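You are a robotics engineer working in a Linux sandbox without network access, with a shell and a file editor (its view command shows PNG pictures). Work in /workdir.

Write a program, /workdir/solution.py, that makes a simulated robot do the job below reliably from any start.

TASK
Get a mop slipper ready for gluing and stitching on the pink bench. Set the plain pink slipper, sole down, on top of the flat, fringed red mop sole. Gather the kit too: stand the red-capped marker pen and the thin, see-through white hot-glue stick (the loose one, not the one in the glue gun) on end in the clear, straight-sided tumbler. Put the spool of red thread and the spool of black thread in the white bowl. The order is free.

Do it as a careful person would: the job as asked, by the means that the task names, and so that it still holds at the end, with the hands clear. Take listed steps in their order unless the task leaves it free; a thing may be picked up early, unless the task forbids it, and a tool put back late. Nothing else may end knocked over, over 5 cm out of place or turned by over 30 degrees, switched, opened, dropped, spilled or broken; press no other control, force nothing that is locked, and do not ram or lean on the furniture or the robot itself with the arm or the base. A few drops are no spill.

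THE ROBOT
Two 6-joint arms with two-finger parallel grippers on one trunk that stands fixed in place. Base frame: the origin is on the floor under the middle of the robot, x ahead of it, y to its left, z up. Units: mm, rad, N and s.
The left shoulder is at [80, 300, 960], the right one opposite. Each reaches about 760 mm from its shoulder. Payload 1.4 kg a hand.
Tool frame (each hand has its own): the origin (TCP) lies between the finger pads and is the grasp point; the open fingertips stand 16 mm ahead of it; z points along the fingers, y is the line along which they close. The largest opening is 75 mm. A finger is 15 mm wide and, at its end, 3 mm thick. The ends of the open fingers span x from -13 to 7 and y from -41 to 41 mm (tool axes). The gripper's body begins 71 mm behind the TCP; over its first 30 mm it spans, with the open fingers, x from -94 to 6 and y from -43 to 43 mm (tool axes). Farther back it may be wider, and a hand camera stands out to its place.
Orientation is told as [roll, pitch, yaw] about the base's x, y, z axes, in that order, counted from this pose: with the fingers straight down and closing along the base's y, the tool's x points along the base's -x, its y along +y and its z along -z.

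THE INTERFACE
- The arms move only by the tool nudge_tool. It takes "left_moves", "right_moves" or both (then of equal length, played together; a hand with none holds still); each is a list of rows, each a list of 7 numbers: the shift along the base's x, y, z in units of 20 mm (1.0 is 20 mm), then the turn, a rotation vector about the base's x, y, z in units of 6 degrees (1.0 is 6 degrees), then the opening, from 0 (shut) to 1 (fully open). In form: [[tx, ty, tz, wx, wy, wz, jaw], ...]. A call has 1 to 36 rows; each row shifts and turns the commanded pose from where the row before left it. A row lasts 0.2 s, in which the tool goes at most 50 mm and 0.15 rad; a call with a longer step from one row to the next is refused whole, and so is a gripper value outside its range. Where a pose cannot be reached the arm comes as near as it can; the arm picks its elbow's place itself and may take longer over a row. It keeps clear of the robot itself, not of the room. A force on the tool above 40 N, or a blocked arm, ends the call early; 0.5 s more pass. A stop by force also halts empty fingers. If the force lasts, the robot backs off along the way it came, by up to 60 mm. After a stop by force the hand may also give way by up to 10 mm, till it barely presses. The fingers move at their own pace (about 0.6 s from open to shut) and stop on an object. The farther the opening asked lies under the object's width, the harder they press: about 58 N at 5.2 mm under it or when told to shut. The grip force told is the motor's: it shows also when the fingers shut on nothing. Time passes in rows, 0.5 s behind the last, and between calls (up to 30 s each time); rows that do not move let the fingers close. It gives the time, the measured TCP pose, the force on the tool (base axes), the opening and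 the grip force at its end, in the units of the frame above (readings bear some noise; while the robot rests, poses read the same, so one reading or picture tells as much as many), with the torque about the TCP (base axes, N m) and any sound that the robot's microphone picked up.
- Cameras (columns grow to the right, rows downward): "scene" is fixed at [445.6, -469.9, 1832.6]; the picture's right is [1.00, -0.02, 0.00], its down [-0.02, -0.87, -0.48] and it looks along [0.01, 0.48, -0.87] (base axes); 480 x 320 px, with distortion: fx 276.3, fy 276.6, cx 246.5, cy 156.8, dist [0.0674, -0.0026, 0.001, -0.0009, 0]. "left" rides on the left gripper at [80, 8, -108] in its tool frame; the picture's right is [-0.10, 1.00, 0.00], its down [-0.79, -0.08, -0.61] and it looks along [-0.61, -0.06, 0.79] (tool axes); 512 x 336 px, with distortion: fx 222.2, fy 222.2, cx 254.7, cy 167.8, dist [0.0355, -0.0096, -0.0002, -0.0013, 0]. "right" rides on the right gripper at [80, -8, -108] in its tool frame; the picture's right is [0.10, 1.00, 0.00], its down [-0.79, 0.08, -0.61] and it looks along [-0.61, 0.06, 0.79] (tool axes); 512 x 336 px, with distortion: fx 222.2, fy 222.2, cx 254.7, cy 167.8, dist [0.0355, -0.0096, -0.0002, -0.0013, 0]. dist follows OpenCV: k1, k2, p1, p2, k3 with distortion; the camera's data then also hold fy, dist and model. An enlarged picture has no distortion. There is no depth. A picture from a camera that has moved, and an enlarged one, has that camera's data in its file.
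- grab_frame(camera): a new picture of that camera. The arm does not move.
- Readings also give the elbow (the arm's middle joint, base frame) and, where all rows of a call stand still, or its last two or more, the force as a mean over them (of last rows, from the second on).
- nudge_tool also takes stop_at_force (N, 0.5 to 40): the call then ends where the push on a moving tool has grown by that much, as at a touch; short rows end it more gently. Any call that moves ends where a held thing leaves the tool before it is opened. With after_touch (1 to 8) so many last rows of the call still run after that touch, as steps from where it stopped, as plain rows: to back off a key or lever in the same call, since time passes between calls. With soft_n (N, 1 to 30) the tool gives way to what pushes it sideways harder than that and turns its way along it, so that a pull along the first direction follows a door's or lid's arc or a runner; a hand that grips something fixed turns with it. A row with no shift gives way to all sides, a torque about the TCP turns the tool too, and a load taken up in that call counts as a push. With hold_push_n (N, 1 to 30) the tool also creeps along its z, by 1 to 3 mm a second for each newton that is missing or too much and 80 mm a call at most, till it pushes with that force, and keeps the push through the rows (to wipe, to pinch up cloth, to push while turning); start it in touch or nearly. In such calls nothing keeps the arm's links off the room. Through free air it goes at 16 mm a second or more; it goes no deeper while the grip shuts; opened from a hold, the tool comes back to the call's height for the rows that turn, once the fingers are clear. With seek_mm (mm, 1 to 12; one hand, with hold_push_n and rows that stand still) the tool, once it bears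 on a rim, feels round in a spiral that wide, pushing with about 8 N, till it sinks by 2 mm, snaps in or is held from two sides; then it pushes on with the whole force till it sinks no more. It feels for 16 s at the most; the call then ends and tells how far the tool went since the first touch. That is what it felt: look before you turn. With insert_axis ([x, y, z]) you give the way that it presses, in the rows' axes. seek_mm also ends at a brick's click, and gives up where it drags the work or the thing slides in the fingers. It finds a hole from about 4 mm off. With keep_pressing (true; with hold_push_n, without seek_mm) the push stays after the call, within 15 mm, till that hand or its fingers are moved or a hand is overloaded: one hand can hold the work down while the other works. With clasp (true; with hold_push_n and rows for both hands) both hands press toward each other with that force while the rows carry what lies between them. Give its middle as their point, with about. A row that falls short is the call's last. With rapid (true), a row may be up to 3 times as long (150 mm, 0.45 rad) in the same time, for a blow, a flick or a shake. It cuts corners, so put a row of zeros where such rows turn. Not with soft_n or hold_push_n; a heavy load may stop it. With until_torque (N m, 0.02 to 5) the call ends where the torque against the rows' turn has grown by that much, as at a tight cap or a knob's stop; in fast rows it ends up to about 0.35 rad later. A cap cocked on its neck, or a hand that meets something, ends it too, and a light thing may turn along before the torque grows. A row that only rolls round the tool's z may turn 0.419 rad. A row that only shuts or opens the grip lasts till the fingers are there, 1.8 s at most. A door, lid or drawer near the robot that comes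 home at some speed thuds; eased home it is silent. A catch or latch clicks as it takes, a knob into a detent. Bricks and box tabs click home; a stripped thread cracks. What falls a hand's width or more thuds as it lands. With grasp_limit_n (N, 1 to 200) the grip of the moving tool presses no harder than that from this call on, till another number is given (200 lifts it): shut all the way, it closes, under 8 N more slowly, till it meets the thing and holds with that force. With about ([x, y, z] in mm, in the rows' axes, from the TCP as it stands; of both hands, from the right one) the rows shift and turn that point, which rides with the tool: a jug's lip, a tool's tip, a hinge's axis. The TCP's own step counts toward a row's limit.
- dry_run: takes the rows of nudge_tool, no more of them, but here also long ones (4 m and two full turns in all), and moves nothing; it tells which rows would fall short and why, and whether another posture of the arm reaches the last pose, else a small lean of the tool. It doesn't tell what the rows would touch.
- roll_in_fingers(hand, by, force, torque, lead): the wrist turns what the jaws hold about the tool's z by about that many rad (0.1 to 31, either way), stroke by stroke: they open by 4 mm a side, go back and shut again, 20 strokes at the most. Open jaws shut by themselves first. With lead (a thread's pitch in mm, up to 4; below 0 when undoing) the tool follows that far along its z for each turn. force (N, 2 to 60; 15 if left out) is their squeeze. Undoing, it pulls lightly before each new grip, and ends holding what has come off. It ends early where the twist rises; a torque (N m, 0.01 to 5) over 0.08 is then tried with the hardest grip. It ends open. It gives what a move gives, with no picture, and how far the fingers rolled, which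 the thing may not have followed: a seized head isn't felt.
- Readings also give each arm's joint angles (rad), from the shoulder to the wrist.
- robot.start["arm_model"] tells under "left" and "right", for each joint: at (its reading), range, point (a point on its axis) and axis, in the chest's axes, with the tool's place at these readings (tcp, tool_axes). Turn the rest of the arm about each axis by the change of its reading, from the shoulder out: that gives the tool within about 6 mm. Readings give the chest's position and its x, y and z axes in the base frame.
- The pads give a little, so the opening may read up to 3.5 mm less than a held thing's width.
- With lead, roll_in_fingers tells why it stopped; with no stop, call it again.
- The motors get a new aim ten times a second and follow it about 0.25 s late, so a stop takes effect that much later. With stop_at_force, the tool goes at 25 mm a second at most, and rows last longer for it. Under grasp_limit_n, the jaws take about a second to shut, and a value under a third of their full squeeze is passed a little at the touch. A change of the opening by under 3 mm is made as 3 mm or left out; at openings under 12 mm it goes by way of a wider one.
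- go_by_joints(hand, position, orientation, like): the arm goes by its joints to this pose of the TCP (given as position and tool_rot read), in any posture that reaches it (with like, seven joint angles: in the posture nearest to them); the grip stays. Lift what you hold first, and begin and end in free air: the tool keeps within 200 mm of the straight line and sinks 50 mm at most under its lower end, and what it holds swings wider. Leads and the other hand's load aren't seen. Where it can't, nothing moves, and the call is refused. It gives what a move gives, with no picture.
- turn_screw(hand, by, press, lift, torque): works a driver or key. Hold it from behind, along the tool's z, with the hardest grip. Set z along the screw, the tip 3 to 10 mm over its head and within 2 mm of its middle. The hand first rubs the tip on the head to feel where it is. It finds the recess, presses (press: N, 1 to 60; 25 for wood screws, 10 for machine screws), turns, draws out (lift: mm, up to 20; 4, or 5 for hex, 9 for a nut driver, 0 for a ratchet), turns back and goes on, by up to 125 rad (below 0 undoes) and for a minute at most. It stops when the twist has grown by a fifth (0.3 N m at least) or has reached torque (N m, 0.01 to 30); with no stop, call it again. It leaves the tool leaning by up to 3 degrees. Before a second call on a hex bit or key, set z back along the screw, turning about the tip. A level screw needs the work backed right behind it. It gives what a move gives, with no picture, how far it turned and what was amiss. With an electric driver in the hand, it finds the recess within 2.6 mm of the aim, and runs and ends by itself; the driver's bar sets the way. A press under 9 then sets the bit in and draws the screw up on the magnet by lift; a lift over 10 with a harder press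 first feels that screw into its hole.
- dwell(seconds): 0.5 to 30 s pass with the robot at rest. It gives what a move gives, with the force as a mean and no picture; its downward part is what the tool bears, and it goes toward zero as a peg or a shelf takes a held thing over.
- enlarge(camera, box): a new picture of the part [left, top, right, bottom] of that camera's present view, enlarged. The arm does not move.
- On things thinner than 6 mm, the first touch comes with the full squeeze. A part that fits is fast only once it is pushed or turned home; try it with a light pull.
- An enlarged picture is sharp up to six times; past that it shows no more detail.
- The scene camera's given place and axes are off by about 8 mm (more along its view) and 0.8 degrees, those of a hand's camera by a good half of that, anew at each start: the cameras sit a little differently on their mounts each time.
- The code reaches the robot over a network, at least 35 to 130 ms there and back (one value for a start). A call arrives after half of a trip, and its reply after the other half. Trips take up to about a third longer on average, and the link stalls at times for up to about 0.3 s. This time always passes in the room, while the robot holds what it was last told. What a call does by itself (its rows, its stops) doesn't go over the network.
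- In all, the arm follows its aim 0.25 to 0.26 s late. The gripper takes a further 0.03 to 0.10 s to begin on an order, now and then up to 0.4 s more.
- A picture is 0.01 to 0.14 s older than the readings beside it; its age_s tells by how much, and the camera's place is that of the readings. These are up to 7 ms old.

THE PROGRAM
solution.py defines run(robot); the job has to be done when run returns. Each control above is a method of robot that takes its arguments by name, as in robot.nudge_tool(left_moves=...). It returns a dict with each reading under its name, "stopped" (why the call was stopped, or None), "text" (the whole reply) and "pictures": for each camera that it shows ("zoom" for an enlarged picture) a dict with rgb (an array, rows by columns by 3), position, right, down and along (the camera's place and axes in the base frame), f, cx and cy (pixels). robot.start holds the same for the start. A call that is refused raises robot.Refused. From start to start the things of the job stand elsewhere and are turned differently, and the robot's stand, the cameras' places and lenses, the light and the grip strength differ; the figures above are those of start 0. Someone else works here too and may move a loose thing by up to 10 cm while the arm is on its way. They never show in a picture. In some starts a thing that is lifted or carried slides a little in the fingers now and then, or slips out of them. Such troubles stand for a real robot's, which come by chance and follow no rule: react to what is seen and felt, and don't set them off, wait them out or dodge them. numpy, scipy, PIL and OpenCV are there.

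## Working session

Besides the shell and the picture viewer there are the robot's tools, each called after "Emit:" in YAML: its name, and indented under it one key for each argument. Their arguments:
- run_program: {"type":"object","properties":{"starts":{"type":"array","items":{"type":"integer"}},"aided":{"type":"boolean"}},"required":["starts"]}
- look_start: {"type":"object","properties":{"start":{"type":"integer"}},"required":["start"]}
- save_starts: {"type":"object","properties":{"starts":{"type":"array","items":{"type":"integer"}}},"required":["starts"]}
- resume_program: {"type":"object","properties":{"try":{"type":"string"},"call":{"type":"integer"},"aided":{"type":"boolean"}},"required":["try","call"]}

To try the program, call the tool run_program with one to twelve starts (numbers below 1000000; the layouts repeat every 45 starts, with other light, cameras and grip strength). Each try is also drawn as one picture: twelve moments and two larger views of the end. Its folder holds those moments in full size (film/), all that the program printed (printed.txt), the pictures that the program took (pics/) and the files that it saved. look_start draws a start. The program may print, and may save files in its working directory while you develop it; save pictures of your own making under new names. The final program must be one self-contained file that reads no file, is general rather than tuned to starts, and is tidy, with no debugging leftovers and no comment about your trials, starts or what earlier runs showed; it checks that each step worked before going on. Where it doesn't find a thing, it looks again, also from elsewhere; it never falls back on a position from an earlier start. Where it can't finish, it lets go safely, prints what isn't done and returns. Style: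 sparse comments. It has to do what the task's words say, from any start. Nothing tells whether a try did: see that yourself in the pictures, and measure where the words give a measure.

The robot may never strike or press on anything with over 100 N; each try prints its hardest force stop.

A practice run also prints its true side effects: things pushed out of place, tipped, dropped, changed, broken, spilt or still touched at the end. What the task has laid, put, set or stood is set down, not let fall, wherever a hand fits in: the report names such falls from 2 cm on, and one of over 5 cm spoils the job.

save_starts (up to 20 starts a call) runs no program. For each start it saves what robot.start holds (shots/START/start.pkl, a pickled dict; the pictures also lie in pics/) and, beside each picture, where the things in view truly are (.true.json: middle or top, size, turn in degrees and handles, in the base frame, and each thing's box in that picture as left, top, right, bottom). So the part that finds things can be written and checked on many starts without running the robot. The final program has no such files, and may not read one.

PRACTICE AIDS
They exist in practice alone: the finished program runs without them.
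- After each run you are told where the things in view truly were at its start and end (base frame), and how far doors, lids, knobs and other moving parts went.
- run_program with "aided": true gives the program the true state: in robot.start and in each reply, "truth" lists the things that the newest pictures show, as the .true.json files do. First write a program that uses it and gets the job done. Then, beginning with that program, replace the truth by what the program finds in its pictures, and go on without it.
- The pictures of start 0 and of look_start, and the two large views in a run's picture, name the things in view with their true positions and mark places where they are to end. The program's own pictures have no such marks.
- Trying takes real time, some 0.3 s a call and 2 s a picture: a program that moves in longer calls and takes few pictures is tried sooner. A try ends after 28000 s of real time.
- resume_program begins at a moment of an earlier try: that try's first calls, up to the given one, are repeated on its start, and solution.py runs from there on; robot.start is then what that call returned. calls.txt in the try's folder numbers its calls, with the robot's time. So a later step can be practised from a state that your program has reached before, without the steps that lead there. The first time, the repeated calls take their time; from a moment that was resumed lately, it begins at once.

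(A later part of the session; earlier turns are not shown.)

```bash
cd /workdir; cat src/d_arm.py
```

```text
# ---------------------------------------------------------------- moving

class Setback(Exception):
    """A step did not go as planned."""


class Arm:
    """Moves the fingers to true poses, allowing for the joints' friction and play."""
    FRICTION = rad([.19, .52, .42, .36, .3, .28])
    PLAY = rad([.14, .05, .05, .05, .05, .05])
    WIDEST = 75.0

    def __init__(self, robot, hand, world):
        self.robot, self.hand, self.world = robot, hand, world
        self.reading = self.aim = self.q = ik(hand, read_pose(robot.start, hand))[0]
        self.gap = robot.start[hand + '_finger_gap']
        self.jaw = self.opening = self.WIDEST   # the gap asked for, and the one before the last grip
        self.held = self.grip = None    # the thing in the fingers, and its pose in the tool's axes

    @property
    def tool(self):
        return self.world.tool(self.hand, self.q)

    def send(self, twists, **options):
        """Plays shifts and turns of the commanded pose, each in as few rows as it takes."""
        splits = np.ceil(np.maximum(norm(twists[:, :3], axis=1) / 48, norm(twists[:, 3:], axis=1) / .145) + 1e-9)
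        rows = np.repeat(twists / splits[:, None], splits.astype(int), 0) / np.repeat([20, rad(6)], 3)
        for part in np.array_split(rows, -(-len(rows) // 36)):
            moves = np.c_[part, np.full(len(part), self.jaw / self.WIDEST)].tolist()
            reply = self.robot.nudge_tool(**{self.hand + '_moves': moves}, **options)
            self.reading = ik(self.hand, read_pose(reply, self.hand))[0]
            self.q = np.clip(self.q, self.reading - self.PLAY, self.reading + self.PLAY)
            self.gap = reply[self.hand + '_finger_gap']
            lost = self.held and (self.gap < 2.5 or 'left the tool' in str(reply['stopped']))
            if lost:
                self.world.x[self.held.slot][:2] = self.tool[:2, 3]
                self.held = None
            if reply['stopped']:
                self.aim = self.reading
            if reply['stopped'] or lost:
                raise Setback(reply['stopped'] or 'the fingers are empty')

    def follow(self, path, touching=False):
        """Plays a list of joint vectors, one a row."""
        lead, last, aims = self.aim - self.q, self.q, [self.aim]
        full = self.FRICTION + self.PLAY
        for q in path:
            lead = np.clip(lead + 4 * (q - last), np.minimum(lead, -full), np.maximum(lead, full))
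            aims.append(q + lead)
            last = q
        poses = fk(self.hand, np.array(aims))
        self.aim = aims[-1]
        self.send(np.array([twist_between(a, b) for a, b in zip(poses, poses[1:])] + [np.zeros(6)]))
        lag = twist_between(poses[-1], fk(self.hand, self.reading))
        if norm(lag[:3]) > 35 or norm(lag[3:]) > rad(6):
            self.send(np.tile(lag / 5, (5, 1)))
            self.aim = self.reading
            raise Setback('something is in the way')
        if not touching:
            # Near full stretch, a millimetre of reach is degrees at the elbow.
            slack = 1.8 * self.FRICTION + np.array([0, .5, 1, .55, 0, 0]) * .012 / max(np.sin(self.reading[2]), .15)
            self.aim = np.clip(self.aim, self.reading - slack, self.reading + slack)

    @staticmethod
    def timing(A, B, pace):
        twist = twist_between(A, B)
        rows = int(1.5 * max(norm(twist[:3]), 330 * norm(twist[3:])) / pace) + 1
        t = np.arange(1, rows + 1)[:, None] / rows
        return t * t * (3 - 2 * t), twist

    def line(self, A, B, pace):
        share, twist = self.timing(A, B, pace)
        return self.world.joints(self.hand, twisted(A, share * twist))[0]

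    def swing(self, A, B, pace):
        a, b = self.world.joints(self.hand, np.array([A, B]))[0]
        return a + self.timing(A, B, pace)[0] * (b - a)

    def go(self, T, pace=14, within=0, touching=False):
        """Goes straight to a pose, and corrects until `within` so many mm; in free air, height matters less."""
        for _ in range(1 if not within else 3 if touching else 4):
            self.follow(self.line(self.tool, T, pace), touching)
            if norm((self.tool[:3, 3] - T[:3, 3]) * [1, 1, .7 if touching else .35]) < within:
                break

    def set_jaw(self, gap, **options):
        self.jaw = min(gap, self.WIDEST)
        self.send(np.zeros((2, 6)), **options)

    def shut(self):
        """Grips, and waits for the fingers to come to rest on what gives way."""
        self.opening = self.jaw
        for _ in range(5):
            before = self.gap
            self.set_jaw(0, grasp_limit_n=30)
            if before - self.gap < 1.5 and self.gap < self.opening - 5:
                break


# ---------------------------------------------------------------- planning

Move = namedtuple('Move', 'cost pose entry gap haul', defaults=[None])


def gripper_distance(points, gap):
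    x, y, z = points[..., 0], np.abs(points[..., 1]), points[..., 2]
    back, out = 16 - z, y - gap / 2
    finger = np.maximum.reduce([-back, back - 88, x - 7, .83 * (-7 - .66 * back - x), -out, .95 * (out - 3 - .31 * back)])
    body = np.maximum.reduce([x - 8, -94 - x, y - 48, z + 58, -101 - z])
    wrist = np.sqrt((x + 43) ** 2 + y * y + (z - np.clip(z, -260, -100)) ** 2) - 38
    off_rod = np.maximum(y - 6, 0) ** 2 + (z + 110) ** 2
    rod = np.sqrt((x - np.clip(x, 0, 80)) ** 2 + off_rod) - 7
    camera = np.sqrt((x - 80) ** 2 + off_rod) - 20
    return np.minimum.reduce([finger, body, wrist, rod, camera])


def gripper_floor(poses, gap):
    """Height above the bench of the gripper's lowest point, the fingertips apart."""
    return np.min([apply(poses, points[points[:, 2] < 0])[..., 2].min(-1) - padding
                   for points, padding in gripper_parts(gap)], 0) - BENCH


def clearance(poses, gap, obstacles):
    clear = gripper_floor(poses, gap) + 3
    if len(poses) and len(obstacles):
        middle = poses[:, :3, 3].mean(0)
        near = np.float32(obstacles[norm(obstacles - middle, axis=1) < 230 + np.ptp(poses[:, :3, 3], axis=0).max()])
        for k in range(0, len(poses) if len(near) else 0, 100):
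            local = apply(np.float32(inv(poses[k:k + 100])), near)
            clear[k:k + 100] = np.minimum(clear[k:k + 100], gripper_distance(local, gap).min(1))
    return clear


def shortfall(value, wanted, scale, least):
    """A cost that grows as a margin falls under what is wanted, and is infinite under the least."""
    return np.where(value < least, np.inf, (np.maximum(wanted - value, 0) / scale) ** 2)


def bearing(hand, point):
    return np.arctan2(*(point - base(hand))[1::-1])


class Planner:
    """Chooses poses of the fingers that the arm can reach with the gripper clear of everything."""

    def __init__(self, world):
        self.world = world

    def obstacles(self, but=()):
        clouds = [apply(self.world.place(t), t.shape.cloud) for t in self.world.known(but)]
        return np.vstack(clouds + [self.world.contents(t) for t in self.world.known(but)] + [np.zeros((0, 3))])

    def strain(self, hand, poses):
        q, spare = self.world.joints(hand, poses)
        return shortfall(spare, 14, 9, .3) + shortfall(joint_margin(q), .15, .1, .015)

    def raised(self, hand, T, height):
        """The pose above T, leant outward as far as the arm needs to get there."""
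        T = shifted(T, height * Z)
        lean = rad(np.arange(0, 70, 2))
        poses = about(T, T[:3, 3], turn(turn(Z, bearing(hand, T[:3, 3])) @ -Y, lean))
        return poses[np.argmin(np.minimum(self.strain(hand, poses), 1e3) + 25 * lean)]

    def ranked(self, hand, poses, cost, gaps, obstacles, count=1, way=Z, lifts=(0, 22, 50)):
        """The cheapest poses that can be reached, and left along `way`, with the gripper clear."""
        cost = cost + self.strain(hand, poses)
        way = np.broadcast_to(way, (len(poses), 3))
        order = np.argsort(cost)[:np.isfinite(cost).sum()]
        moves = []
        for part in np.array_split(order, len(order) // 150 + 1):
            if not len(part) or (len(moves) >= count and moves[count - 1][0] < cost[part[0]]):
                break
            for gap in gaps:
                k, clear = part, np.full(len(part), np.inf)
                for lift in lifts:
                    clear = np.minimum(clear, clearance(shifted(poses[k], lift * way[k]), gap, obstacles))
                    k, clear = k[clear > .5], clear[clear > .5]
                tight = shortfall(clear, 12, 3.5, 0) + shortfall(clear, 4, 1, 0)
                moves += [(c, i, gap) for c, i in zip(cost[k] + tight, k)]
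            moves.sort()
        return [Move(c, poses[i], way[i], gap) for c, i, gap in moves[:count]]

    def grasps(self, arm, thing, count, ends=(0,), shift=0):
        """Ways to take a thing; a pen is taken at one of `ends`, in mm from its middle."""
        shape, place = thing.shape, shifted(self.world.place(thing), shift)
        obstacles = np.vstack([self.obstacles([thing]), apply(place, shape.cloud)])
        if isinstance(shape, Lathe) and not shape.lying:
            swing, pitch, roll, height, depth = grid(
                rad(np.r_[-120:-30:15, -30:31:10, 45:121:15]), rad(np.r_[-12:48:6, 48:78:3]),
                rad([0, -16, 16, -30, 30, -40, 40]), (28, 36), (4, 9))
            R = pointing(bearing(arm.hand, place[:3, 3]) + swing, pitch, roll)
            poses = pose(place[:3, 3] + height[:, None] * Z - depth[:, None] * R[:, :, 2], R)
            cost = .5 * swing ** 2 + (pitch - .35) ** 2 + 14 * roll ** 2 + .3 * (height > 30) + ((depth - 4) / 3.5) ** 2
            cost = cost + shortfall(height + (16 - depth) * R[:, 2, 2] - 34 * np.abs(R[:, 2, 1]), 10, 3, 5)
            gaps = (64, 48)
        else:
            if isinstance(shape, Convex):
                # The slipper has upright sides only at the back of its vamp.
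                middle, tips, gaps = shape.rest + 40, shape.rest + 33, (75,)
                ends, tilts, skews = (-14, -3), (0, -6, 6), (0, -8, 8)
                obstacles = self.obstacles([thing])
            else:
                middle, tips, gaps = shape.radius, max(0, .45 * (shape.radius - 4)), 2 * shape.radius + np.array([28, 15])
                tilts, skews = np.array([0, -.5, .5, -1, 1]) * min(1.7 * shape.radius, 14), (0,)
            flip, pitch, tilt, skew, end = grid((0, np.pi), rad(np.arange(-36, 62, 4)), rad(tilts), rad(skews), ends)
            R = turn(X, tilt) @ pointing(flip + skew, pitch)
            anchor = np.c_[7 * np.clip(pitch / rad(30), -1, 1), 0 * pitch, 16 + 0 * pitch]
            height = tips + 7 * np.abs(np.sin(pitch)) - anchor[:, 0] * np.sin(pitch) + 8 * np.abs(tilt)
            point = np.c_[end, (middle - height) * np.tan(tilt), height]
            poses = place @ pose(point - (R @ anchor[..., None])[..., 0], R)
            cost = 1.5 * pitch ** 2 + 1.5 * (tilt / np.max(rad(tilts))) ** 2 + 200 * skew ** 2
            if isinstance(shape, Convex):
                own = gripper_distance(apply(inv(poses), apply(place, shape.cloud)), 400).min(1)
                cost = cost + shortfall(own, 8, 4, -3) + (end - ends[0]) / 3
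        if norm(arm.tool[:3, 3] - place[:3, 3]) < 190:
            cost = cost + np.minimum(6 * norm(rotvec(poses[:, :3, :3] @ arm.tool[:3, :3].T), axis=1), 1.5)
        return self.ranked(arm.hand, poses, cost, gaps, obstacles, count)

    def into_tumbler(self, hand, thing, grip):
        shape, tumbler = thing.shape, self.world.things['tumbler']
        centre, (floor, rim) = self.world.place(tumbler)[:3, 3], tumbler.shape.profile[1:]
        axis = grip[:3, 0]
        middle = apply(grip, shape.radius * Z)[0]
        axis = axis * np.sign(axis @ middle)
        foot = middle + shape.half * axis
        facing = bearing(hand, centre)
        lean, toward, spin = np.c_[grid((0,), (0,), rad(np.arange(0, 360, 12))),
                                   grid(rad([7, 14, 20]), rad(np.arange(0, 360, 45)), rad(np.arange(0, 360, 12)))]
        up = turn(Z, facing + toward) @ turn(Y, lean) @ Z
        R = aligned(Z, up) @ turn(Z, spin) @ aligned(axis, -Z)
        # The first pen keeps to one side, and the second to where there is most room.
        sides = (turn(Z, facing + rad(np.arange(0, 360, 20))) @ -Y)[:, :2]
        inside = self.world.contents(tumbler)
        side = sides[cKDTree(inside[:, :2]).query(centre[:2] + 14 * sides)[0].argmax() if len(inside) else 0]
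        poses, costs, ways = [], [], []
        for offset, drop in product((9, 4, 0), (1, 7, 13, 18, 28, 38)):
            run = (rim[1] - floor[1] - drop) * up[:, :2] / up[:, 2:]
            low = offset * side - run / 2
            room = np.minimum(floor[0] - norm(low, axis=1), rim[0] - 2 - norm(low + run, axis=1)) - shape.radius
            point = centre + np.c_[low, floor[1] + drop + shape.radius * np.sin(lean)]
            poses.append(pose(point - R @ foot, R))
            costs.append(shortfall(room, 12, 3.5, 3) + 8 * lean ** 2 + (drop / 20) ** 3 + (9 - offset) / 9)
            ways.append(up)
        poses, costs, ways = map(np.concatenate, (poses, costs, ways))
        costs = costs + self.strain(hand, shifted(poses, (rim[1] + 15) * ways))
        return self.ranked(hand, poses, costs, (2 * shape.radius + 13,), self.obstacles([thing]), 1, ways, (0, 30))

    def into_bowl(self, hand, thing, grip):
        bowl = self.world.things['bowl']
        centre = self.world.place(bowl)[:3, 3]
        facing = bearing(hand, centre)
        swing, pitch, roll, toward, out = grid(rad([-90, -65, -40, -20, 0, 20, 40, 65, 90]), rad(np.arange(0, 78, 5.5)),
                                               rad([0, -22, 22, -44, 44]), rad(np.arange(0, 360, 45)), (17, 28, 40))
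        R = pointing(facing + swing, pitch, roll)
        cloud = apply(grip, thing.shape.cloud[::5])
        spot = out[:, None] * (turn(Z, facing + toward) @ X)
        body = (cloud - cloud.mean(0)) @ np.swapaxes(R, 1, 2) + spot[:, None]
        spot[:, 2] = (np.interp(norm(body[..., :2], axis=2), *bowl.shape.profile.T) - body[..., 2]).max(1)
        poses = pose(centre + spot - R @ cloud.mean(0), R)
        tilt = np.arccos(np.minimum(np.abs((R @ grip[:3, :3] @ thing.shape.frame[:3, 2])[:, 2]), 1))
        cost = .3 * swing ** 2 + roll ** 2 + np.minimum(30 * tilt ** 2, 2) + tilt + ((out - 17) / 12) ** 2
        inside = self.world.contents(bowl)
        if len(inside):
            apart = cKDTree(inside[:, :2]).query((centre + spot)[:, :2])[0] - thing.shape.radius
            cost = cost + shortfall(apart, 5, 3, -99)
        else:
            cost = cost + .5 * (1 - np.cos(toward))
        drops = np.array([-2, 5, 11, 18, 32])
        poses = shifted(poses, drops[:, None, None] * Z).reshape(-1, 4, 4)
        cost = (cost + ((drops[:, None] + 2) / 8) ** 2).ravel()
        return self.ranked(hand, poses, cost, (2 * thing.shape.radius + 10,), self.obstacles([thing]))

    def onto_mop(self, hand, thing, grip):
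        place = self.world.place(self.world.things['mop sole'])
        flip, skew, tilt, pull = grid((0, np.pi), rad([0, -3, 3, -6, 6, -10, 10]), rad(np.arange(0, 19, 2)),
                                      (0, 6, 13, 21))
        facing = turn(Z, bearing(hand, place[:3, 3]))
        R = turn(facing @ -Y, tilt) @ place[:3, :3] @ turn(Z, flip + skew)
        lowest = (R @ slab(SLIPPER_OUTLINE, (thing.shape.rest,)).T)[:, 2].min(1)
        point = place[:3, 3] - pull[:, None] * (facing @ X) + (MOP_TOP + 1 - lowest)[:, None] * Z
        cost = 2 * (flip > 0) + (skew / rad(4)) ** 2 + (tilt / rad(4)) ** 2 + (pull / 5) ** 2
        return self.ranked(hand, pose(point, R) @ inv(grip), cost, (75,), self.obstacles([thing]))

    def onto_bench(self, hand, thing, grip):
        """Sets a held thing on a free part of the bench where it is easy to take again."""
        x, y, yaw = grid(self.world.front + np.arange(0, 220, 25), np.arange(-450, 460, 25), rad(np.arange(0, 360, 20)))
        places = pose(np.c_[x, y, BENCH + 1 - thing.shape.rest + 0 * x], turn(Z, yaw))
        points = apply(places, thing.shape.cloud[::len(thing.shape.cloud) // 25])[..., :2]
        obstacles = self.obstacles([thing])
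        room = cKDTree(obstacles[:, :2]).query(points)[0].min(1)
        goal = self.world.things[GOALS[thing.name]]
        out = places[:, :2, 3] - base('left' if self.world.x[goal.slot][1] > 0 else 'right')[:2]
        askew = np.sin(yaw - np.arctan2(out[:, 1], out[:, 0])) * (len(thing.shape.yaws) > 1)
        cost = (shortfall(room, 70, 18, 15) + shortfall(points[..., 0].min(1) - self.world.front, 15, 15, -25)
                + shortfall(-norm(out, axis=1), -540, 50, -9e3) + 4 * askew ** 2
                + norm(places[:, :2, 3] - self.world.x[thing.slot][:2], axis=1) / 150)
        gap = min(2 * thing.shape.radius + 15, Arm.WIDEST)
        return self.ranked(hand, places @ inv(grip), cost, (gap,), obstacles)

    def setting(self, hand, thing, grip, aside):
        """The best way to set a held thing in its place (or aside), or None."""
        way = {'bowl': self.into_bowl, 'tumbler': self.into_tumbler, 'mop sole': self.onto_mop}[GOALS[thing.name]]
        return next(iter((self.onto_bench if aside else way)(hand, thing, grip)), None)

    def taking(self, arm, thing, aside):
        """The grasp that is best for both taking a thing and setting it in its place (or aside), or None."""
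        if GOALS[thing.name] == 'tumbler':
            end = thing.shape.half - 1.4 * thing.shape.radius - 4
            grasps = [g for share in ((-1, -.5, 0, .5, 1) if aside else (-1, 1))
                      for g in self.grasps(arm, thing, 2 if aside else 14, (share * end,))]
        else:
            grasps = self.grasps(arm, thing, 3 if aside or GOALS[thing.name] == 'bowl' else 40)
        best = None
        for grasp in sorted(grasps, key=lambda g: g.cost):
            if best and grasp.cost >= best.cost:
                break
            grip = inv(grasp.pose) @ self.world.place(thing)
            setting = self.setting(arm.hand, thing, grip, aside)
            if setting and (not best or grasp.cost + setting.cost < best.cost):
                best = grasp._replace(cost=grasp.cost + setting.cost)
        return best

    def drawing(self, arm, thing):
        """How to draw a thing, by the shut fingers on its top, to where it is easier to take; or None."""
        obstacles = self.obstacles([thing])
        cloud = apply(self.world.place(thing), thing.shape.cloud)
        top = cloud[cloud[:, 2] > cloud[:, 2].max() - 1.5].mean(0)
        facing = bearing(arm.hand, top)
        swing, pitch, roll, beyond = grid(rad(np.arange(-60, 61, 10)), rad(np.arange(24, 79, 6)),
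                                          rad(np.arange(-90, 91, 22.5)), (7, 0, -7))
        R = pointing(facing + swing, pitch, roll)
        poses = pose(top + beyond[:, None] * (turn(Z, facing) @ X) - 3 * Z - 16 * R[:, :, 2], R)
        cost = swing ** 2 + ((7 - beyond) / 7) ** 2 + self.strain(arm.hand, shifted(poses, -6 * Z))
        poses, cost = poses[cost < np.inf], cost[cost < np.inf]
        cost = cost + shortfall(clearance(poses, 0, obstacles), 12, 3.5, 3)
        poses, cost = poses[cost < np.inf], cost[cost < np.inf]
        moves = []
        for heading in turn(Z, facing + rad(np.arange(60, 301, 30))) @ X if len(poses) else ():
            swept = cloud[::4] + np.array([20, 40, 65])[:, None, None] * heading
            room = cKDTree(obstacles[:, :2]).query(swept[..., :2])[0].min() if len(obstacles) else np.inf
            grasps = self.grasps(arm, thing, 1, shift=50 * heading) if room > 5 else []
            for grasp in grasps:
                more = grasp.cost + shortfall(room, 25, 10, 0) + self.strain(arm.hand, shifted(poses, 50 * heading))
                moves += [m._replace(entry=Z, haul=50 * heading)
                          for m in self.ranked(arm.hand, poses, cost + more, (0,), obstacles, 1, heading)]
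        return min(moves, key=lambda m: m.cost, default=None)

    def choose(self, arms, things):
        """The next (arm, thing, means): the first easy one, else the least hard; None if nothing can be done."""
        options = []
        for (means, bias), thing in product((('direct', 0), ('aside', 14), ('draw', 12)), things):
            bias += (4 + bias / 4) * thing.tries + 30 * (means == 'draw' and thing.shape.lying)
            # The marker comes last, as it stands out of the tumbler.
            bias += 18 * (thing.name == 'marker' and len(things) > 1)
            for arm in sorted(arms, key=lambda a: -SIDE[a.hand] * self.world.x[thing.slot][1]):
                if options and min(o[0] for o in options) < max(bias, 8):
                    break
                move = self.drawing(arm, thing) if means == 'draw' else self.taking(arm, thing, means == 'aside')
                if move:
                    options.append((move.cost + bias, arm, thing, means))
        return min(options, key=lambda o: o[0])[1:] if options else None

    def route(self, arm, goal):
        """Joint path to a pose: up, across above everything, and down."""
        obstacles = self.obstacles()
        best = None
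        for height in np.arange(0, 180, 20):
            level = max(arm.tool[2, 3], goal[2, 3]) + height
            A, B = (self.raised(arm.hand, T, level - T[2, 3]) if level > T[2, 3] + 5 else T for T in (arm.tool, goal))
            poses = self.world.tool(arm.hand, arm.swing(A, B, 20))
            clear = clearance(poses, arm.gap, obstacles)
            if arm.held:
                # What is held may pivot between the pads on the way.
                cloud = apply(pose(R=turn(Y, rad([-11, 0, 11]))) @ arm.grip, arm.held.shape.cloud[::3])
                load = apply(poses, cloud.reshape(-1, 3))
                clear = np.minimum(clear, load[..., 2].min(1) - BENCH)
                if len(obstacles):
                    clear = np.minimum(clear, cKDTree(obstacles).query(load, distance_upper_bound=40)[0].min(1) - 4)
            away = np.minimum(*(norm(poses[:, :3, 3] - T[:3, 3], axis=1) for T in (arm.tool, goal)))
            margin = (clear - np.minimum(3 + .3 * away, 16 if arm.held else 28)).min()
            if best is None or margin > best[0] + 1:
                best = (margin, np.vstack([arm.line(arm.tool, A, 22), arm.swing(A, B, 36), arm.line(B, goal, 22)]))
            if margin > 0:
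                break
        return best[1]
```

```bash
cd /workdir; cat src/e_job.py; cat dev/tail.py; cat dev/mk.py
```

```text
# ---------------------------------------------------------------- the job

class Job:
    # Vantage points of the right hand (x, y, z, pitch, roll); the left hand's are mirrored.
    VANTAGES = [(400, -250, 995, 14, 0), (480, -170, 990, 27, 30), (490, -360, 990, 27, -35)]
    FURTHER = [(450, -200, 1090, 25, 0), (480, -60, 990, 30, -20), (560, -250, 1000, 40, 60), (480, -450, 990, 30, 10),
               (330, -250, 990, 5, 0)]
    ENTRY = {'bowl': 66, 'tumbler': 115, 'mop sole': 45}

    def __init__(self, robot):
        self.robot = robot
        self.world = Map(robot.start)
        self.planner = Planner(self.world)
        self.arms = {hand: Arm(robot, hand, self.world) for hand in SIDE}
        self.items = [self.world.things[name] for name in GOALS]
        self.plain = {}

    def goal(self, thing):
        return self.world.things[GOALS[thing.name]]

    # ---- looking

    def view(self, camera, reply):
        view = View(next(iter(reply['pictures'].values())), camera)
        if camera in SIDE:
            view.joints = self.arms[camera].q
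        view.pose = self.world.eye(view, self.world.x)
        for arm in self.arms.values():
            if arm.held and camera in (arm.hand, 'scene'):
                view.paint(view.robot, apply(arm.tool @ arm.grip, arm.held.shape.cloud), 5, 254)
            if camera == arm.hand:
                for points, _ in gripper_parts(arm.gap)[:3]:
                    view.paint(view.robot, apply(arm.tool, points), 3, 255)
            elif camera == 'scene':
                for points, padding in gripper_parts(arm.gap):
                    view.paint(view.robot, apply(arm.tool, points), padding + 4, 255)
                joints = skeleton(arm.hand, arm.q)
                view.paint(view.robot, joints[:2], 55, 255)
                view.paint(view.robot, joints[1:], 75, 255)
        if camera not in self.plain:
            uv = view.project(grid(np.arange(520, 850, 15), np.arange(-450, 500, 15), (BENCH,)).T)
            uv = uv[view.inside(uv)]
            self.plain[camera] = np.median(view.sample(view.rgb, uv[view.sample(view.robot, uv) == 0]), 0)
        view.plain = self.plain[camera]
        return view

    def snap(self, camera):
        return self.view(camera, self.robot.grab_frame(camera=camera))

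    def zoom(self, point, width, height=35):
        """The scene camera's enlarged view round a point over the bench."""
        wide = View(self.robot.start['pictures']['scene'], 'scene')
        wide.pose = self.world.eye(wide, self.world.x)
        point = np.r_[point[:2], BENCH + height]
        half = max(40, width / 2 * wide.scale(point)) * np.array([1, 2 / 3])
        middle = np.clip(wide.project(point[None])[0], half, wide.size - half)
        return self.view('scene', self.robot.enlarge(camera='scene', box=np.r_[middle - half, middle + half].tolist()))

    def close_up(self, thing):
        return self.zoom(self.world.x[thing.slot], 640 if isinstance(thing.shape, Convex) else 480,
                         110 if thing.name == 'tumbler' else 35)

    def overview(self):
        return [self.zoom(np.array(p), 640) for p in product((540, 740), (-380, -120, 140, 410))]

    def locate(self, thing, views):
        """Searches round a thing's last place, and all over the bench once that has failed."""
        near = self.world.x[thing.slot].any() and (thing.searches < 2 or thing.stowed is not None)
        support, shape, place = self.world.search(thing, views, 280 if near else np.inf)
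        if support > thing.proof:
            self.world.put(thing, shape, place, 8)

    def review(self, views, *targets):
        """Takes pictures into the map, and follows up the things that are not where they were."""
        seen = [self.world.fuse(view) for view in views]
        for thing in self.world.known():
            support, share = np.array([s.get(thing, (0, 0)) for s in seen]).T
            support, share = support @ share / max(share.sum(), 1e-6), share.sum()
            if share < .35 or support > (.93 if thing in targets else min(.5, thing.proof)):
                continue
            better, shape, place = self.world.search(thing, views, 140 if support < .7 else 25)
            if better > max(thing.proof, support + .03):
                self.world.put(thing, shape, place, 6)
                for view in views:
                    self.world.fuse(view)
            elif support < min(.3, thing.proof / 2) and share > .6 and (thing in targets or not targets):
                thing.known = False

    def look_around(self):
        views = self.overview()
        self.review(views)
        for thing in self.world.things.values():
            if not thing.known and not thing.done and all(thing is not arm.held for arm in self.arms.values()):
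                self.locate(thing, views)

    def vantage(self, arm, x, y, z, pitch, roll):
        point = np.array([x, -y * SIDE[arm.hand], z], float)
        T = pose(point, pointing(bearing(arm.hand, point), rad(pitch), -rad(roll) * SIDE[arm.hand]))
        self.travel(arm, T)
        return self.snap(arm.hand)

    def survey(self):
        for arm in self.arms.values():
            if arm.tool[2, 3] < BENCH + 120:
                arm.go(shifted(arm.tool, [-60, 0, 80]), 30)
            self.park(arm)
        self.snap('scene')
        views = self.overview()
        for thing in self.world.things.values():
            self.locate(thing, views)
        for view in views:
            self.world.fuse(view)
        for arm in self.arms.values():
            views = [self.vantage(arm, *v) for v in self.VANTAGES]
            self.world.fuse_fingertips(views, arm.gap)
            self.review(views)
            for thing in self.world.things.values():
                if not thing.known:
                    self.locate(thing, views)
            self.park(arm)

    def find(self, thing):
        """Looks for a thing with the arms out of the way, and then from each hand."""
        thing.searches += 1
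        self.look_around()
        for arm in sorted(self.arms.values(), key=lambda a: -SIDE[a.hand] * self.world.x[thing.slot][1]):
            for vantage in self.VANTAGES + self.FURTHER:
                if thing.known or thing.done:
                    break
                view = self.vantage(arm, *vantage)
                self.review([view])
                self.locate(thing, [view])
                thing.done = thing in self.items and self.world.in_place(thing, view)
            self.park(arm)

    def check(self, thing):
        """Sees whether a thing is where it belongs, or else where it is."""
        if not thing.known and thing.stowed is None:
            self.look_around()
        goal = self.goal(thing)
        views = [self.close_up(goal)]
        if thing.known and norm((self.world.x[thing.slot] - self.world.x[goal.slot])[:2]) > 60:
            views.append(self.close_up(thing))
        self.review(views, thing, goal)
        thing.done = self.world.in_place(thing, views[0])

    # ---- handling

    def travel(self, arm, T):
        arm.follow(self.planner.route(arm, T))

    def park(self, arm):
        T = pose((235, 300 * SIDE[arm.hand], 975), pointing(0, 0))
        if norm(arm.tool[:3, 3] - T[:3, 3]) > 40:
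            self.travel(arm, T)

    def rise(self, arm, height, pace=12):
        arm.go(self.planner.raised(arm.hand, arm.tool, height), pace)

    def look(self, arm, target):
        """Brings the target's place and a held pen's grip up to date."""
        views = [self.close_up(target)]
        if target.name != 'tumbler':
            views.insert(0, self.snap(arm.hand))
        self.review(views, target)
        if not target.known:
            raise Setback(f'the {target.name} has gone')
        if target.name == 'tumbler' and arm.tool[2, 3] > BENCH + 190:
            support, grip = self.world.in_hand(arm.held, arm.tool, arm.grip, views[0])
            if support > .5:
                arm.grip = grip

    def last_look(self, arm, target, move):
        """The planned pose, corrected by a look from close by."""
        before = self.world.place(target)
        self.look(arm, target)
        after = self.world.place(target)
        if norm(after[:3, 3] - before[:3, 3]) > 10 or (after[:3, 0] @ before[:3, 0] < .98):
            raise Setback(f'the {target.name} has moved')
        return after @ inv(before) @ move.pose

    def approach(self, arm, target, plan, height):
        """Hovers over the planned pose until a fresh look at the target agrees with the plan."""
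        for attempt in range(5):
            move = plan()
            if move is None:
                raise Setback(f'no way to reach the {target.name}')
            hover = self.planner.raised(arm.hand, shifted(move.pose, height * (move.entry - Z)), height)
            twist = twist_between(arm.tool, hover)
            if not arm.held and arm.jaw != move.gap:
                arm.set_jaw(move.gap)
            if attempt and norm(twist[:3]) < 30 and norm(twist[3:]) < .25:
                arm.go(hover, within=2)
                return move
            self.travel(arm, hover)
            self.look(arm, target)
        raise Setback(f'the {target.name} does not keep its place')

    def take(self, arm, thing, aside):
        move = self.approach(arm, thing, lambda: self.planner.taking(arm, thing, aside), 70)
        above = thing.shape.cloud[:, 2].max() + BENCH + 6 - apply(move.pose, 16 * Z)[0, 2]
        arm.go(self.planner.raised(arm.hand, move.pose, above), within=2)
        T = self.last_look(arm, thing, move)
        arm.go(self.planner.raised(arm.hand, T, above), within=1.2)
        if thing.name == 'glue stick':
            arm.go(shifted(T, -4 * Z), 6, touching=True)
        else:
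            arm.go(T, 7, within=2, touching=True)
        grip = inv(T) @ self.world.place(thing)
        self.world.loosen(thing, 8)
        arm.shut()
        if abs(arm.gap - 2 * thing.shape.radius + 1) > 4.5 if isinstance(thing.shape, Lathe) else arm.gap < 15:
            raise Setback(f'the fingers missed the {thing.name}')
        arm.held, arm.grip = thing, shifted(grip, (inv(arm.tool) @ T)[:3, 3] * [1, 0, 1])
        thing.known, thing.stowed = False, None
        self.rise(arm, 45, 10)

    def set_down(self, arm, thing, aside):
        def plan():
            return self.planner.setting(arm.hand, thing, arm.grip, aside)

        goal = self.goal(thing)
        if aside:
            move = plan()
            if move is None:
                raise Setback(f'no room for the {thing.name}')
            self.travel(arm, self.planner.raised(arm.hand, move.pose, 45))
        elif goal.known:
            move = self.approach(arm, goal, plan, self.ENTRY[goal.name])
        else:
            raise Setback(f'the {goal.name} is not to be seen')
        arm.go(shifted(move.pose, 12 * move.entry), 12, within=1.5)
        T = move.pose if aside else self.last_look(arm, goal, move)
        try:
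            arm.go(T, 5, within=3, touching=True)
        except Setback:
            if not arm.held or norm(arm.tool[:3, 3] - T[:3, 3]) > 18:
                raise
        self.let_go(arm, move.gap, None if aside else goal)

    def let_go(self, arm, gap, goal=None):
        thing, place, arm.held = arm.held, arm.tool @ arm.grip, None
        if goal is None:
            self.world.put(thing, thing.shape if thing.shape.lying else SHAPES[thing.name][0], place, 8)
        elif goal.name == 'mop sole':
            self.world.put(thing, SHAPES[thing.name][1], place, 8)
        else:
            thing.stowed = shifted(place, -self.world.place(goal)[:3, 3])
        arm.set_jaw(gap)
        self.rise(arm, 65)

    def deliver(self, arm, thing, aside):
        self.take(arm, thing, aside)
        lifted = arm.tool
        for attempt in range(4):
            try:
                return self.set_down(arm, thing, aside or attempt == 3)
            except Setback:
                if not arm.held:
                    raise
                self.rise(arm, max(20, lifted[2, 3] + 160 * (GOALS[thing.name] == 'tumbler') + 30 - arm.tool[2, 3]))
                self.travel(arm, lifted)
                self.look_around()
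        arm.go(shifted(lifted, -45 * Z), 7, touching=True)
        self.let_go(arm, arm.opening)

    def draw(self, arm, thing):
        move = self.approach(arm, thing, lambda: self.planner.drawing(arm, thing), 50)
        arm.go(self.planner.raised(arm.hand, move.pose, 18), within=2)
        pressed = shifted(self.last_look(arm, thing, move), -6 * Z)
        self.world.x[thing.slot][:2] += move.haul[:2]
        self.world.loosen(thing, 20)
        arm.follow(np.vstack([arm.line(arm.tool, pressed, 4), arm.line(pressed, shifted(pressed, move.haul), 4)]), True)
        self.rise(arm, 45)

    def withdraw(self, arm):
        """Lets go where the hand is, if it is down among the things, and parks."""
        for _ in range(3):
            try:
                if arm.held:
                    low = apply(arm.tool @ arm.grip, arm.held.shape.cloud)[:, 2].min()
                    arm.go(shifted(arm.tool, (BENCH - low) * Z), 7, touching=True)
                    self.let_go(arm, arm.opening)
                if arm.jaw == 0:
                    arm.set_jaw(arm.opening if arm.gap > 2 else 14)
                if arm.tool[2, 3] < BENCH + 80:
                    self.rise(arm, 50)
                return self.park(arm)
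            except (Setback, self.robot.Refused):
                continue

    def step(self):
        """Sees to one thing. False when nothing more can be done."""
        pending = [t for t in self.items if not t.done and t.tries < 7]
        wanted = [t for t in self.world.things.values() if t in pending or (pending and t not in self.items)]
        for thing in wanted:
            if not thing.known and not thing.done and not thing.searches:
                self.find(thing)
        choice = self.planner.choose(self.arms.values(), [t for t in pending if t.known and self.goal(t).known])
        if choice is None:
            missing = [t for t in wanted if not t.known and not t.done and t.searches < 2]
            for thing in missing[:1]:
                self.find(thing)
            return bool(missing)
        arm, thing, means = choice
        thing.tries += 1
        with suppress(Setback):
            if means == 'draw':
                self.draw(arm, thing)
            else:
                self.deliver(arm, thing, means == 'aside')
        self.withdraw(arm)
        self.check(thing)
        return True

    def still_holds(self):
        """Looks once more at all that was done."""
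        done = [t for t in self.items if t.done]
        for thing in done:
            self.check(thing)
        return all(t.done for t in done)

    def work(self):
        surveyed = False
        for _ in range(40):
            try:
                if not surveyed:
                    self.survey()
                    surveyed = True
                if not self.step() and self.still_holds():
                    break
            except (Setback, self.robot.Refused):
                for arm in self.arms.values():
                    self.withdraw(arm)


def run(robot):
    job = Job(robot)
    job.work()
    for thing in job.items:
        if not thing.done:
            print(f'Not done: the {thing.name} is not in its place ({GOALS[thing.name]}).')


# ===== development logging =====
import pickle as _pk, time as _tm, traceback as _tb
np.set_printoptions(precision=1, suppress=True, linewidth=220)
_NOTES = []
_LOG = []
def _note(*a):
    _NOTES.append('%3d ' % len(_LOG) + ' '.join(str(x) for x in a))
class _Proxy:
    def __init__(s, r): s._r = r; s.start = r.start; s.Refused = r.Refused; _LOG.append(('start', None, r.start))
    def __getattr__(s, n):
        def f(**k):
            rep = getattr(s._r, n)(**k); _LOG.append((n, k, rep))
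            if rep.get('stopped'): _note('STOPPED', rep['stopped'])
            return rep
        return f
def _short(x):
    if isinstance(x, Thing): return x.name
    if isinstance(x, Arm): return x.hand
    if isinstance(x, Move): return 'Move(c%.1f p%s pitch%.0f gap%.0f)' % (x.cost, x.pose[:3, 3], np.degrees(np.arccos(-x.pose[2, 2].clip(-1, 1))), x.gap)
    if isinstance(x, np.ndarray) and x.shape == (4, 4): return str(x[:3, 3])
    if isinstance(x, (list, tuple)): return '[' + ','.join(_short(y) for y in x) + ']'
    if isinstance(x, dict): return ' '.join('%s:%s' % (_short(k)[:5], _short(v)) for k, v in x.items() if not (isinstance(v, tuple) and v[1] == 0))
    if isinstance(x, (float, np.floating)): return '%.2f' % x
    if isinstance(x, View): return x.camera
    if isinstance(x, Shape): return 'lying' if x.lying else 'rest' if x.rest else 'S'
    if callable(x): return 'f'
    return str(x)
def _wrap(cls, name, show_args=True, extra=None):
    if not hasattr(cls, name): return
    f = getattr(cls, name)
    def g(self, *a, **k):
        try: r = f(self, *a, **k)
        except Setback as e:
            if not getattr(e, 'told', 0): _note('SETBACK in', name, e); e.told = 1
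            raise
        if extra != 'quiet': _note(name, _short([x for x in a if not isinstance(x, list)]) if show_args else '', '->', _short(r) if r is not None else '', extra(self, a, k, r) if extra else '')
        return r
    setattr(cls, name, g)
_VIEWS = []
def _fz(w, a, k, r):
    v = a[0]
    _VIEWS.append((len(_LOG), v.camera, np.uint8(v.rgb), v.pose.copy(), v.f, v.centre, v.dist, v.plain, v.robot, {t.name: (SHAPES[t.name].index(t.shape), w.x[t.slot].copy()) for t in w.known()}))
    return ''
def _force(s): return next(r for n, k, r in _LOG[::-1] if 'left_position' in r)[s.hand + '_ft_force']
_wrap(Map, 'fuse', extra=_fz); _wrap(Map, 'search'); _wrap(Map, 'fuse_fingertips', extra=lambda w, a, k, r: w.x[w.SLOTS[a[0][0].camera]][9:12])
_wrap(Arm, 'go', extra=lambda s, a, k, r: 'err %s F %s gap %s n=%s' % (s.tool[:3, 3] - a[0][:3, 3], _force(s), s.gap, k.get('within')) + ' ' + _held(s))
_wrap(Arm, 'set_jaw', extra=lambda s, a, k, r: 'gap %s at %s' % (s.gap, s.tool[:3, 3]))
_wrap(Planner, 'taking'); _wrap(Planner, 'drawing', extra=lambda s, a, k, r: r and r.haul)
for _n in ('approach', 'take', 'set_down', 'deliver', 'draw', 'withdraw', 'find', 'look', 'last_look', 'let_go', 'look_around', 'still_holds'): _wrap(Job, _n)
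for _n in ('in_place', 'in_bowl', 'in_tumbler'): _wrap(Map, _n)
_wrap(Planner, 'choose', False)
_HAND = []
_wrap(Map, 'in_hand', False, extra=lambda w, a, k, r: (_HAND.append((len(_LOG), a[0].name, a[1], a[2], r, a[3].pose, a[3].robot)), 'turn %s shift %s' % (np.degrees(rotvec(r[1][:3, :3] @ a[2][:3, :3].T)), r[1][:3, 3] - a[2][:3, 3]))[1])
_wrap(Job, 'travel', extra=lambda s, a, k, r: 'err %s gap %s' % (a[0].tool[:3, 3] - a[1][:3, 3], a[0].gap) + ' ' + _held(a[0]))
_wrap(Job, 'survey', extra=lambda s, a, k, r: '\n'.join([''] + ['    %s %s %s' % (h, np.degrees(s.world.x[Map.SLOTS[h]][:6]), s.world.x[Map.SLOTS[h]][6:12]) for h in SIDE] + ['    ' + ' '.join('%s %s' % (t.name[:5], s.world.x[t.slot] * [1, 1, 57.3]) for t in s.world.known())]))
def _truth():
    T = next((r['truth'] for n, k, r in _LOG[::-1] if r.get('truth')), [])
    return T
_TN = {'slipper': 'right-foot plain slipper', 'bowl': 'white bowl', 'marker': 'marker pen', 'red spool': 'thread spool', 'black spool': 'thread spool'}
def _tell(thing, near):
    c = [t for t in _truth() if t['name'] == _TN.get(thing.name, thing.name)]
    if not c: return ''
    t = min(c, key=lambda t: norm(np.array(t['centre']) - near))
    return 'TRUE %s foot %.0f tilt %s yaw %.0f d=%s' % (t['centre'], t['foot_top_z'][0], t['tilt'], t['yaw'], np.array(t['centre']) - near)
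def _held(arm):
    if not arm.held: return ''
    T = arm.tool @ arm.grip
    c = arm.held.shape.cloud
    return _tell(arm.held, apply(T, (c.max(0) + c.min(0)) / 2 * [0, 0, 1])[0])
_run = run
def run(robot):
    t0 = _tm.process_time()
    try:
        p = _Proxy(robot); _run(p)
        if robot.start.get('truth'): p.grab_frame(camera='scene')
    except Exception:
        _note(_tb.format_exc()); raise
    finally:
        _note('cpu %.0f' % (_tm.process_time() - t0))
        open('notes.txt', 'w').write('\n'.join(_NOTES) + '\n'); _pk.dump(_LOG, open('log.pkl', 'wb')); _pk.dump(_HAND, open('hand.pkl', 'wb'))
        _pk.dump([v[:2] + (None,) + v[3:8] + (None, v[9]) for v in _VIEWS], open('views.pkl', 'wb'))
import glob,sys
src=''.join(open(f).read() for f in sorted(glob.glob('/workdir/src/[a-y]_*.py')))
open('/workdir/dev/sol.py','w').write(src.rstrip()+'\n')
if len(sys.argv)>1:
    tail=''.join(open(f).read() for f in sys.argv[1:] if f!='final')
    open('/workdir/solution.py','w').write(src.rstrip()+'\n'+tail)
```

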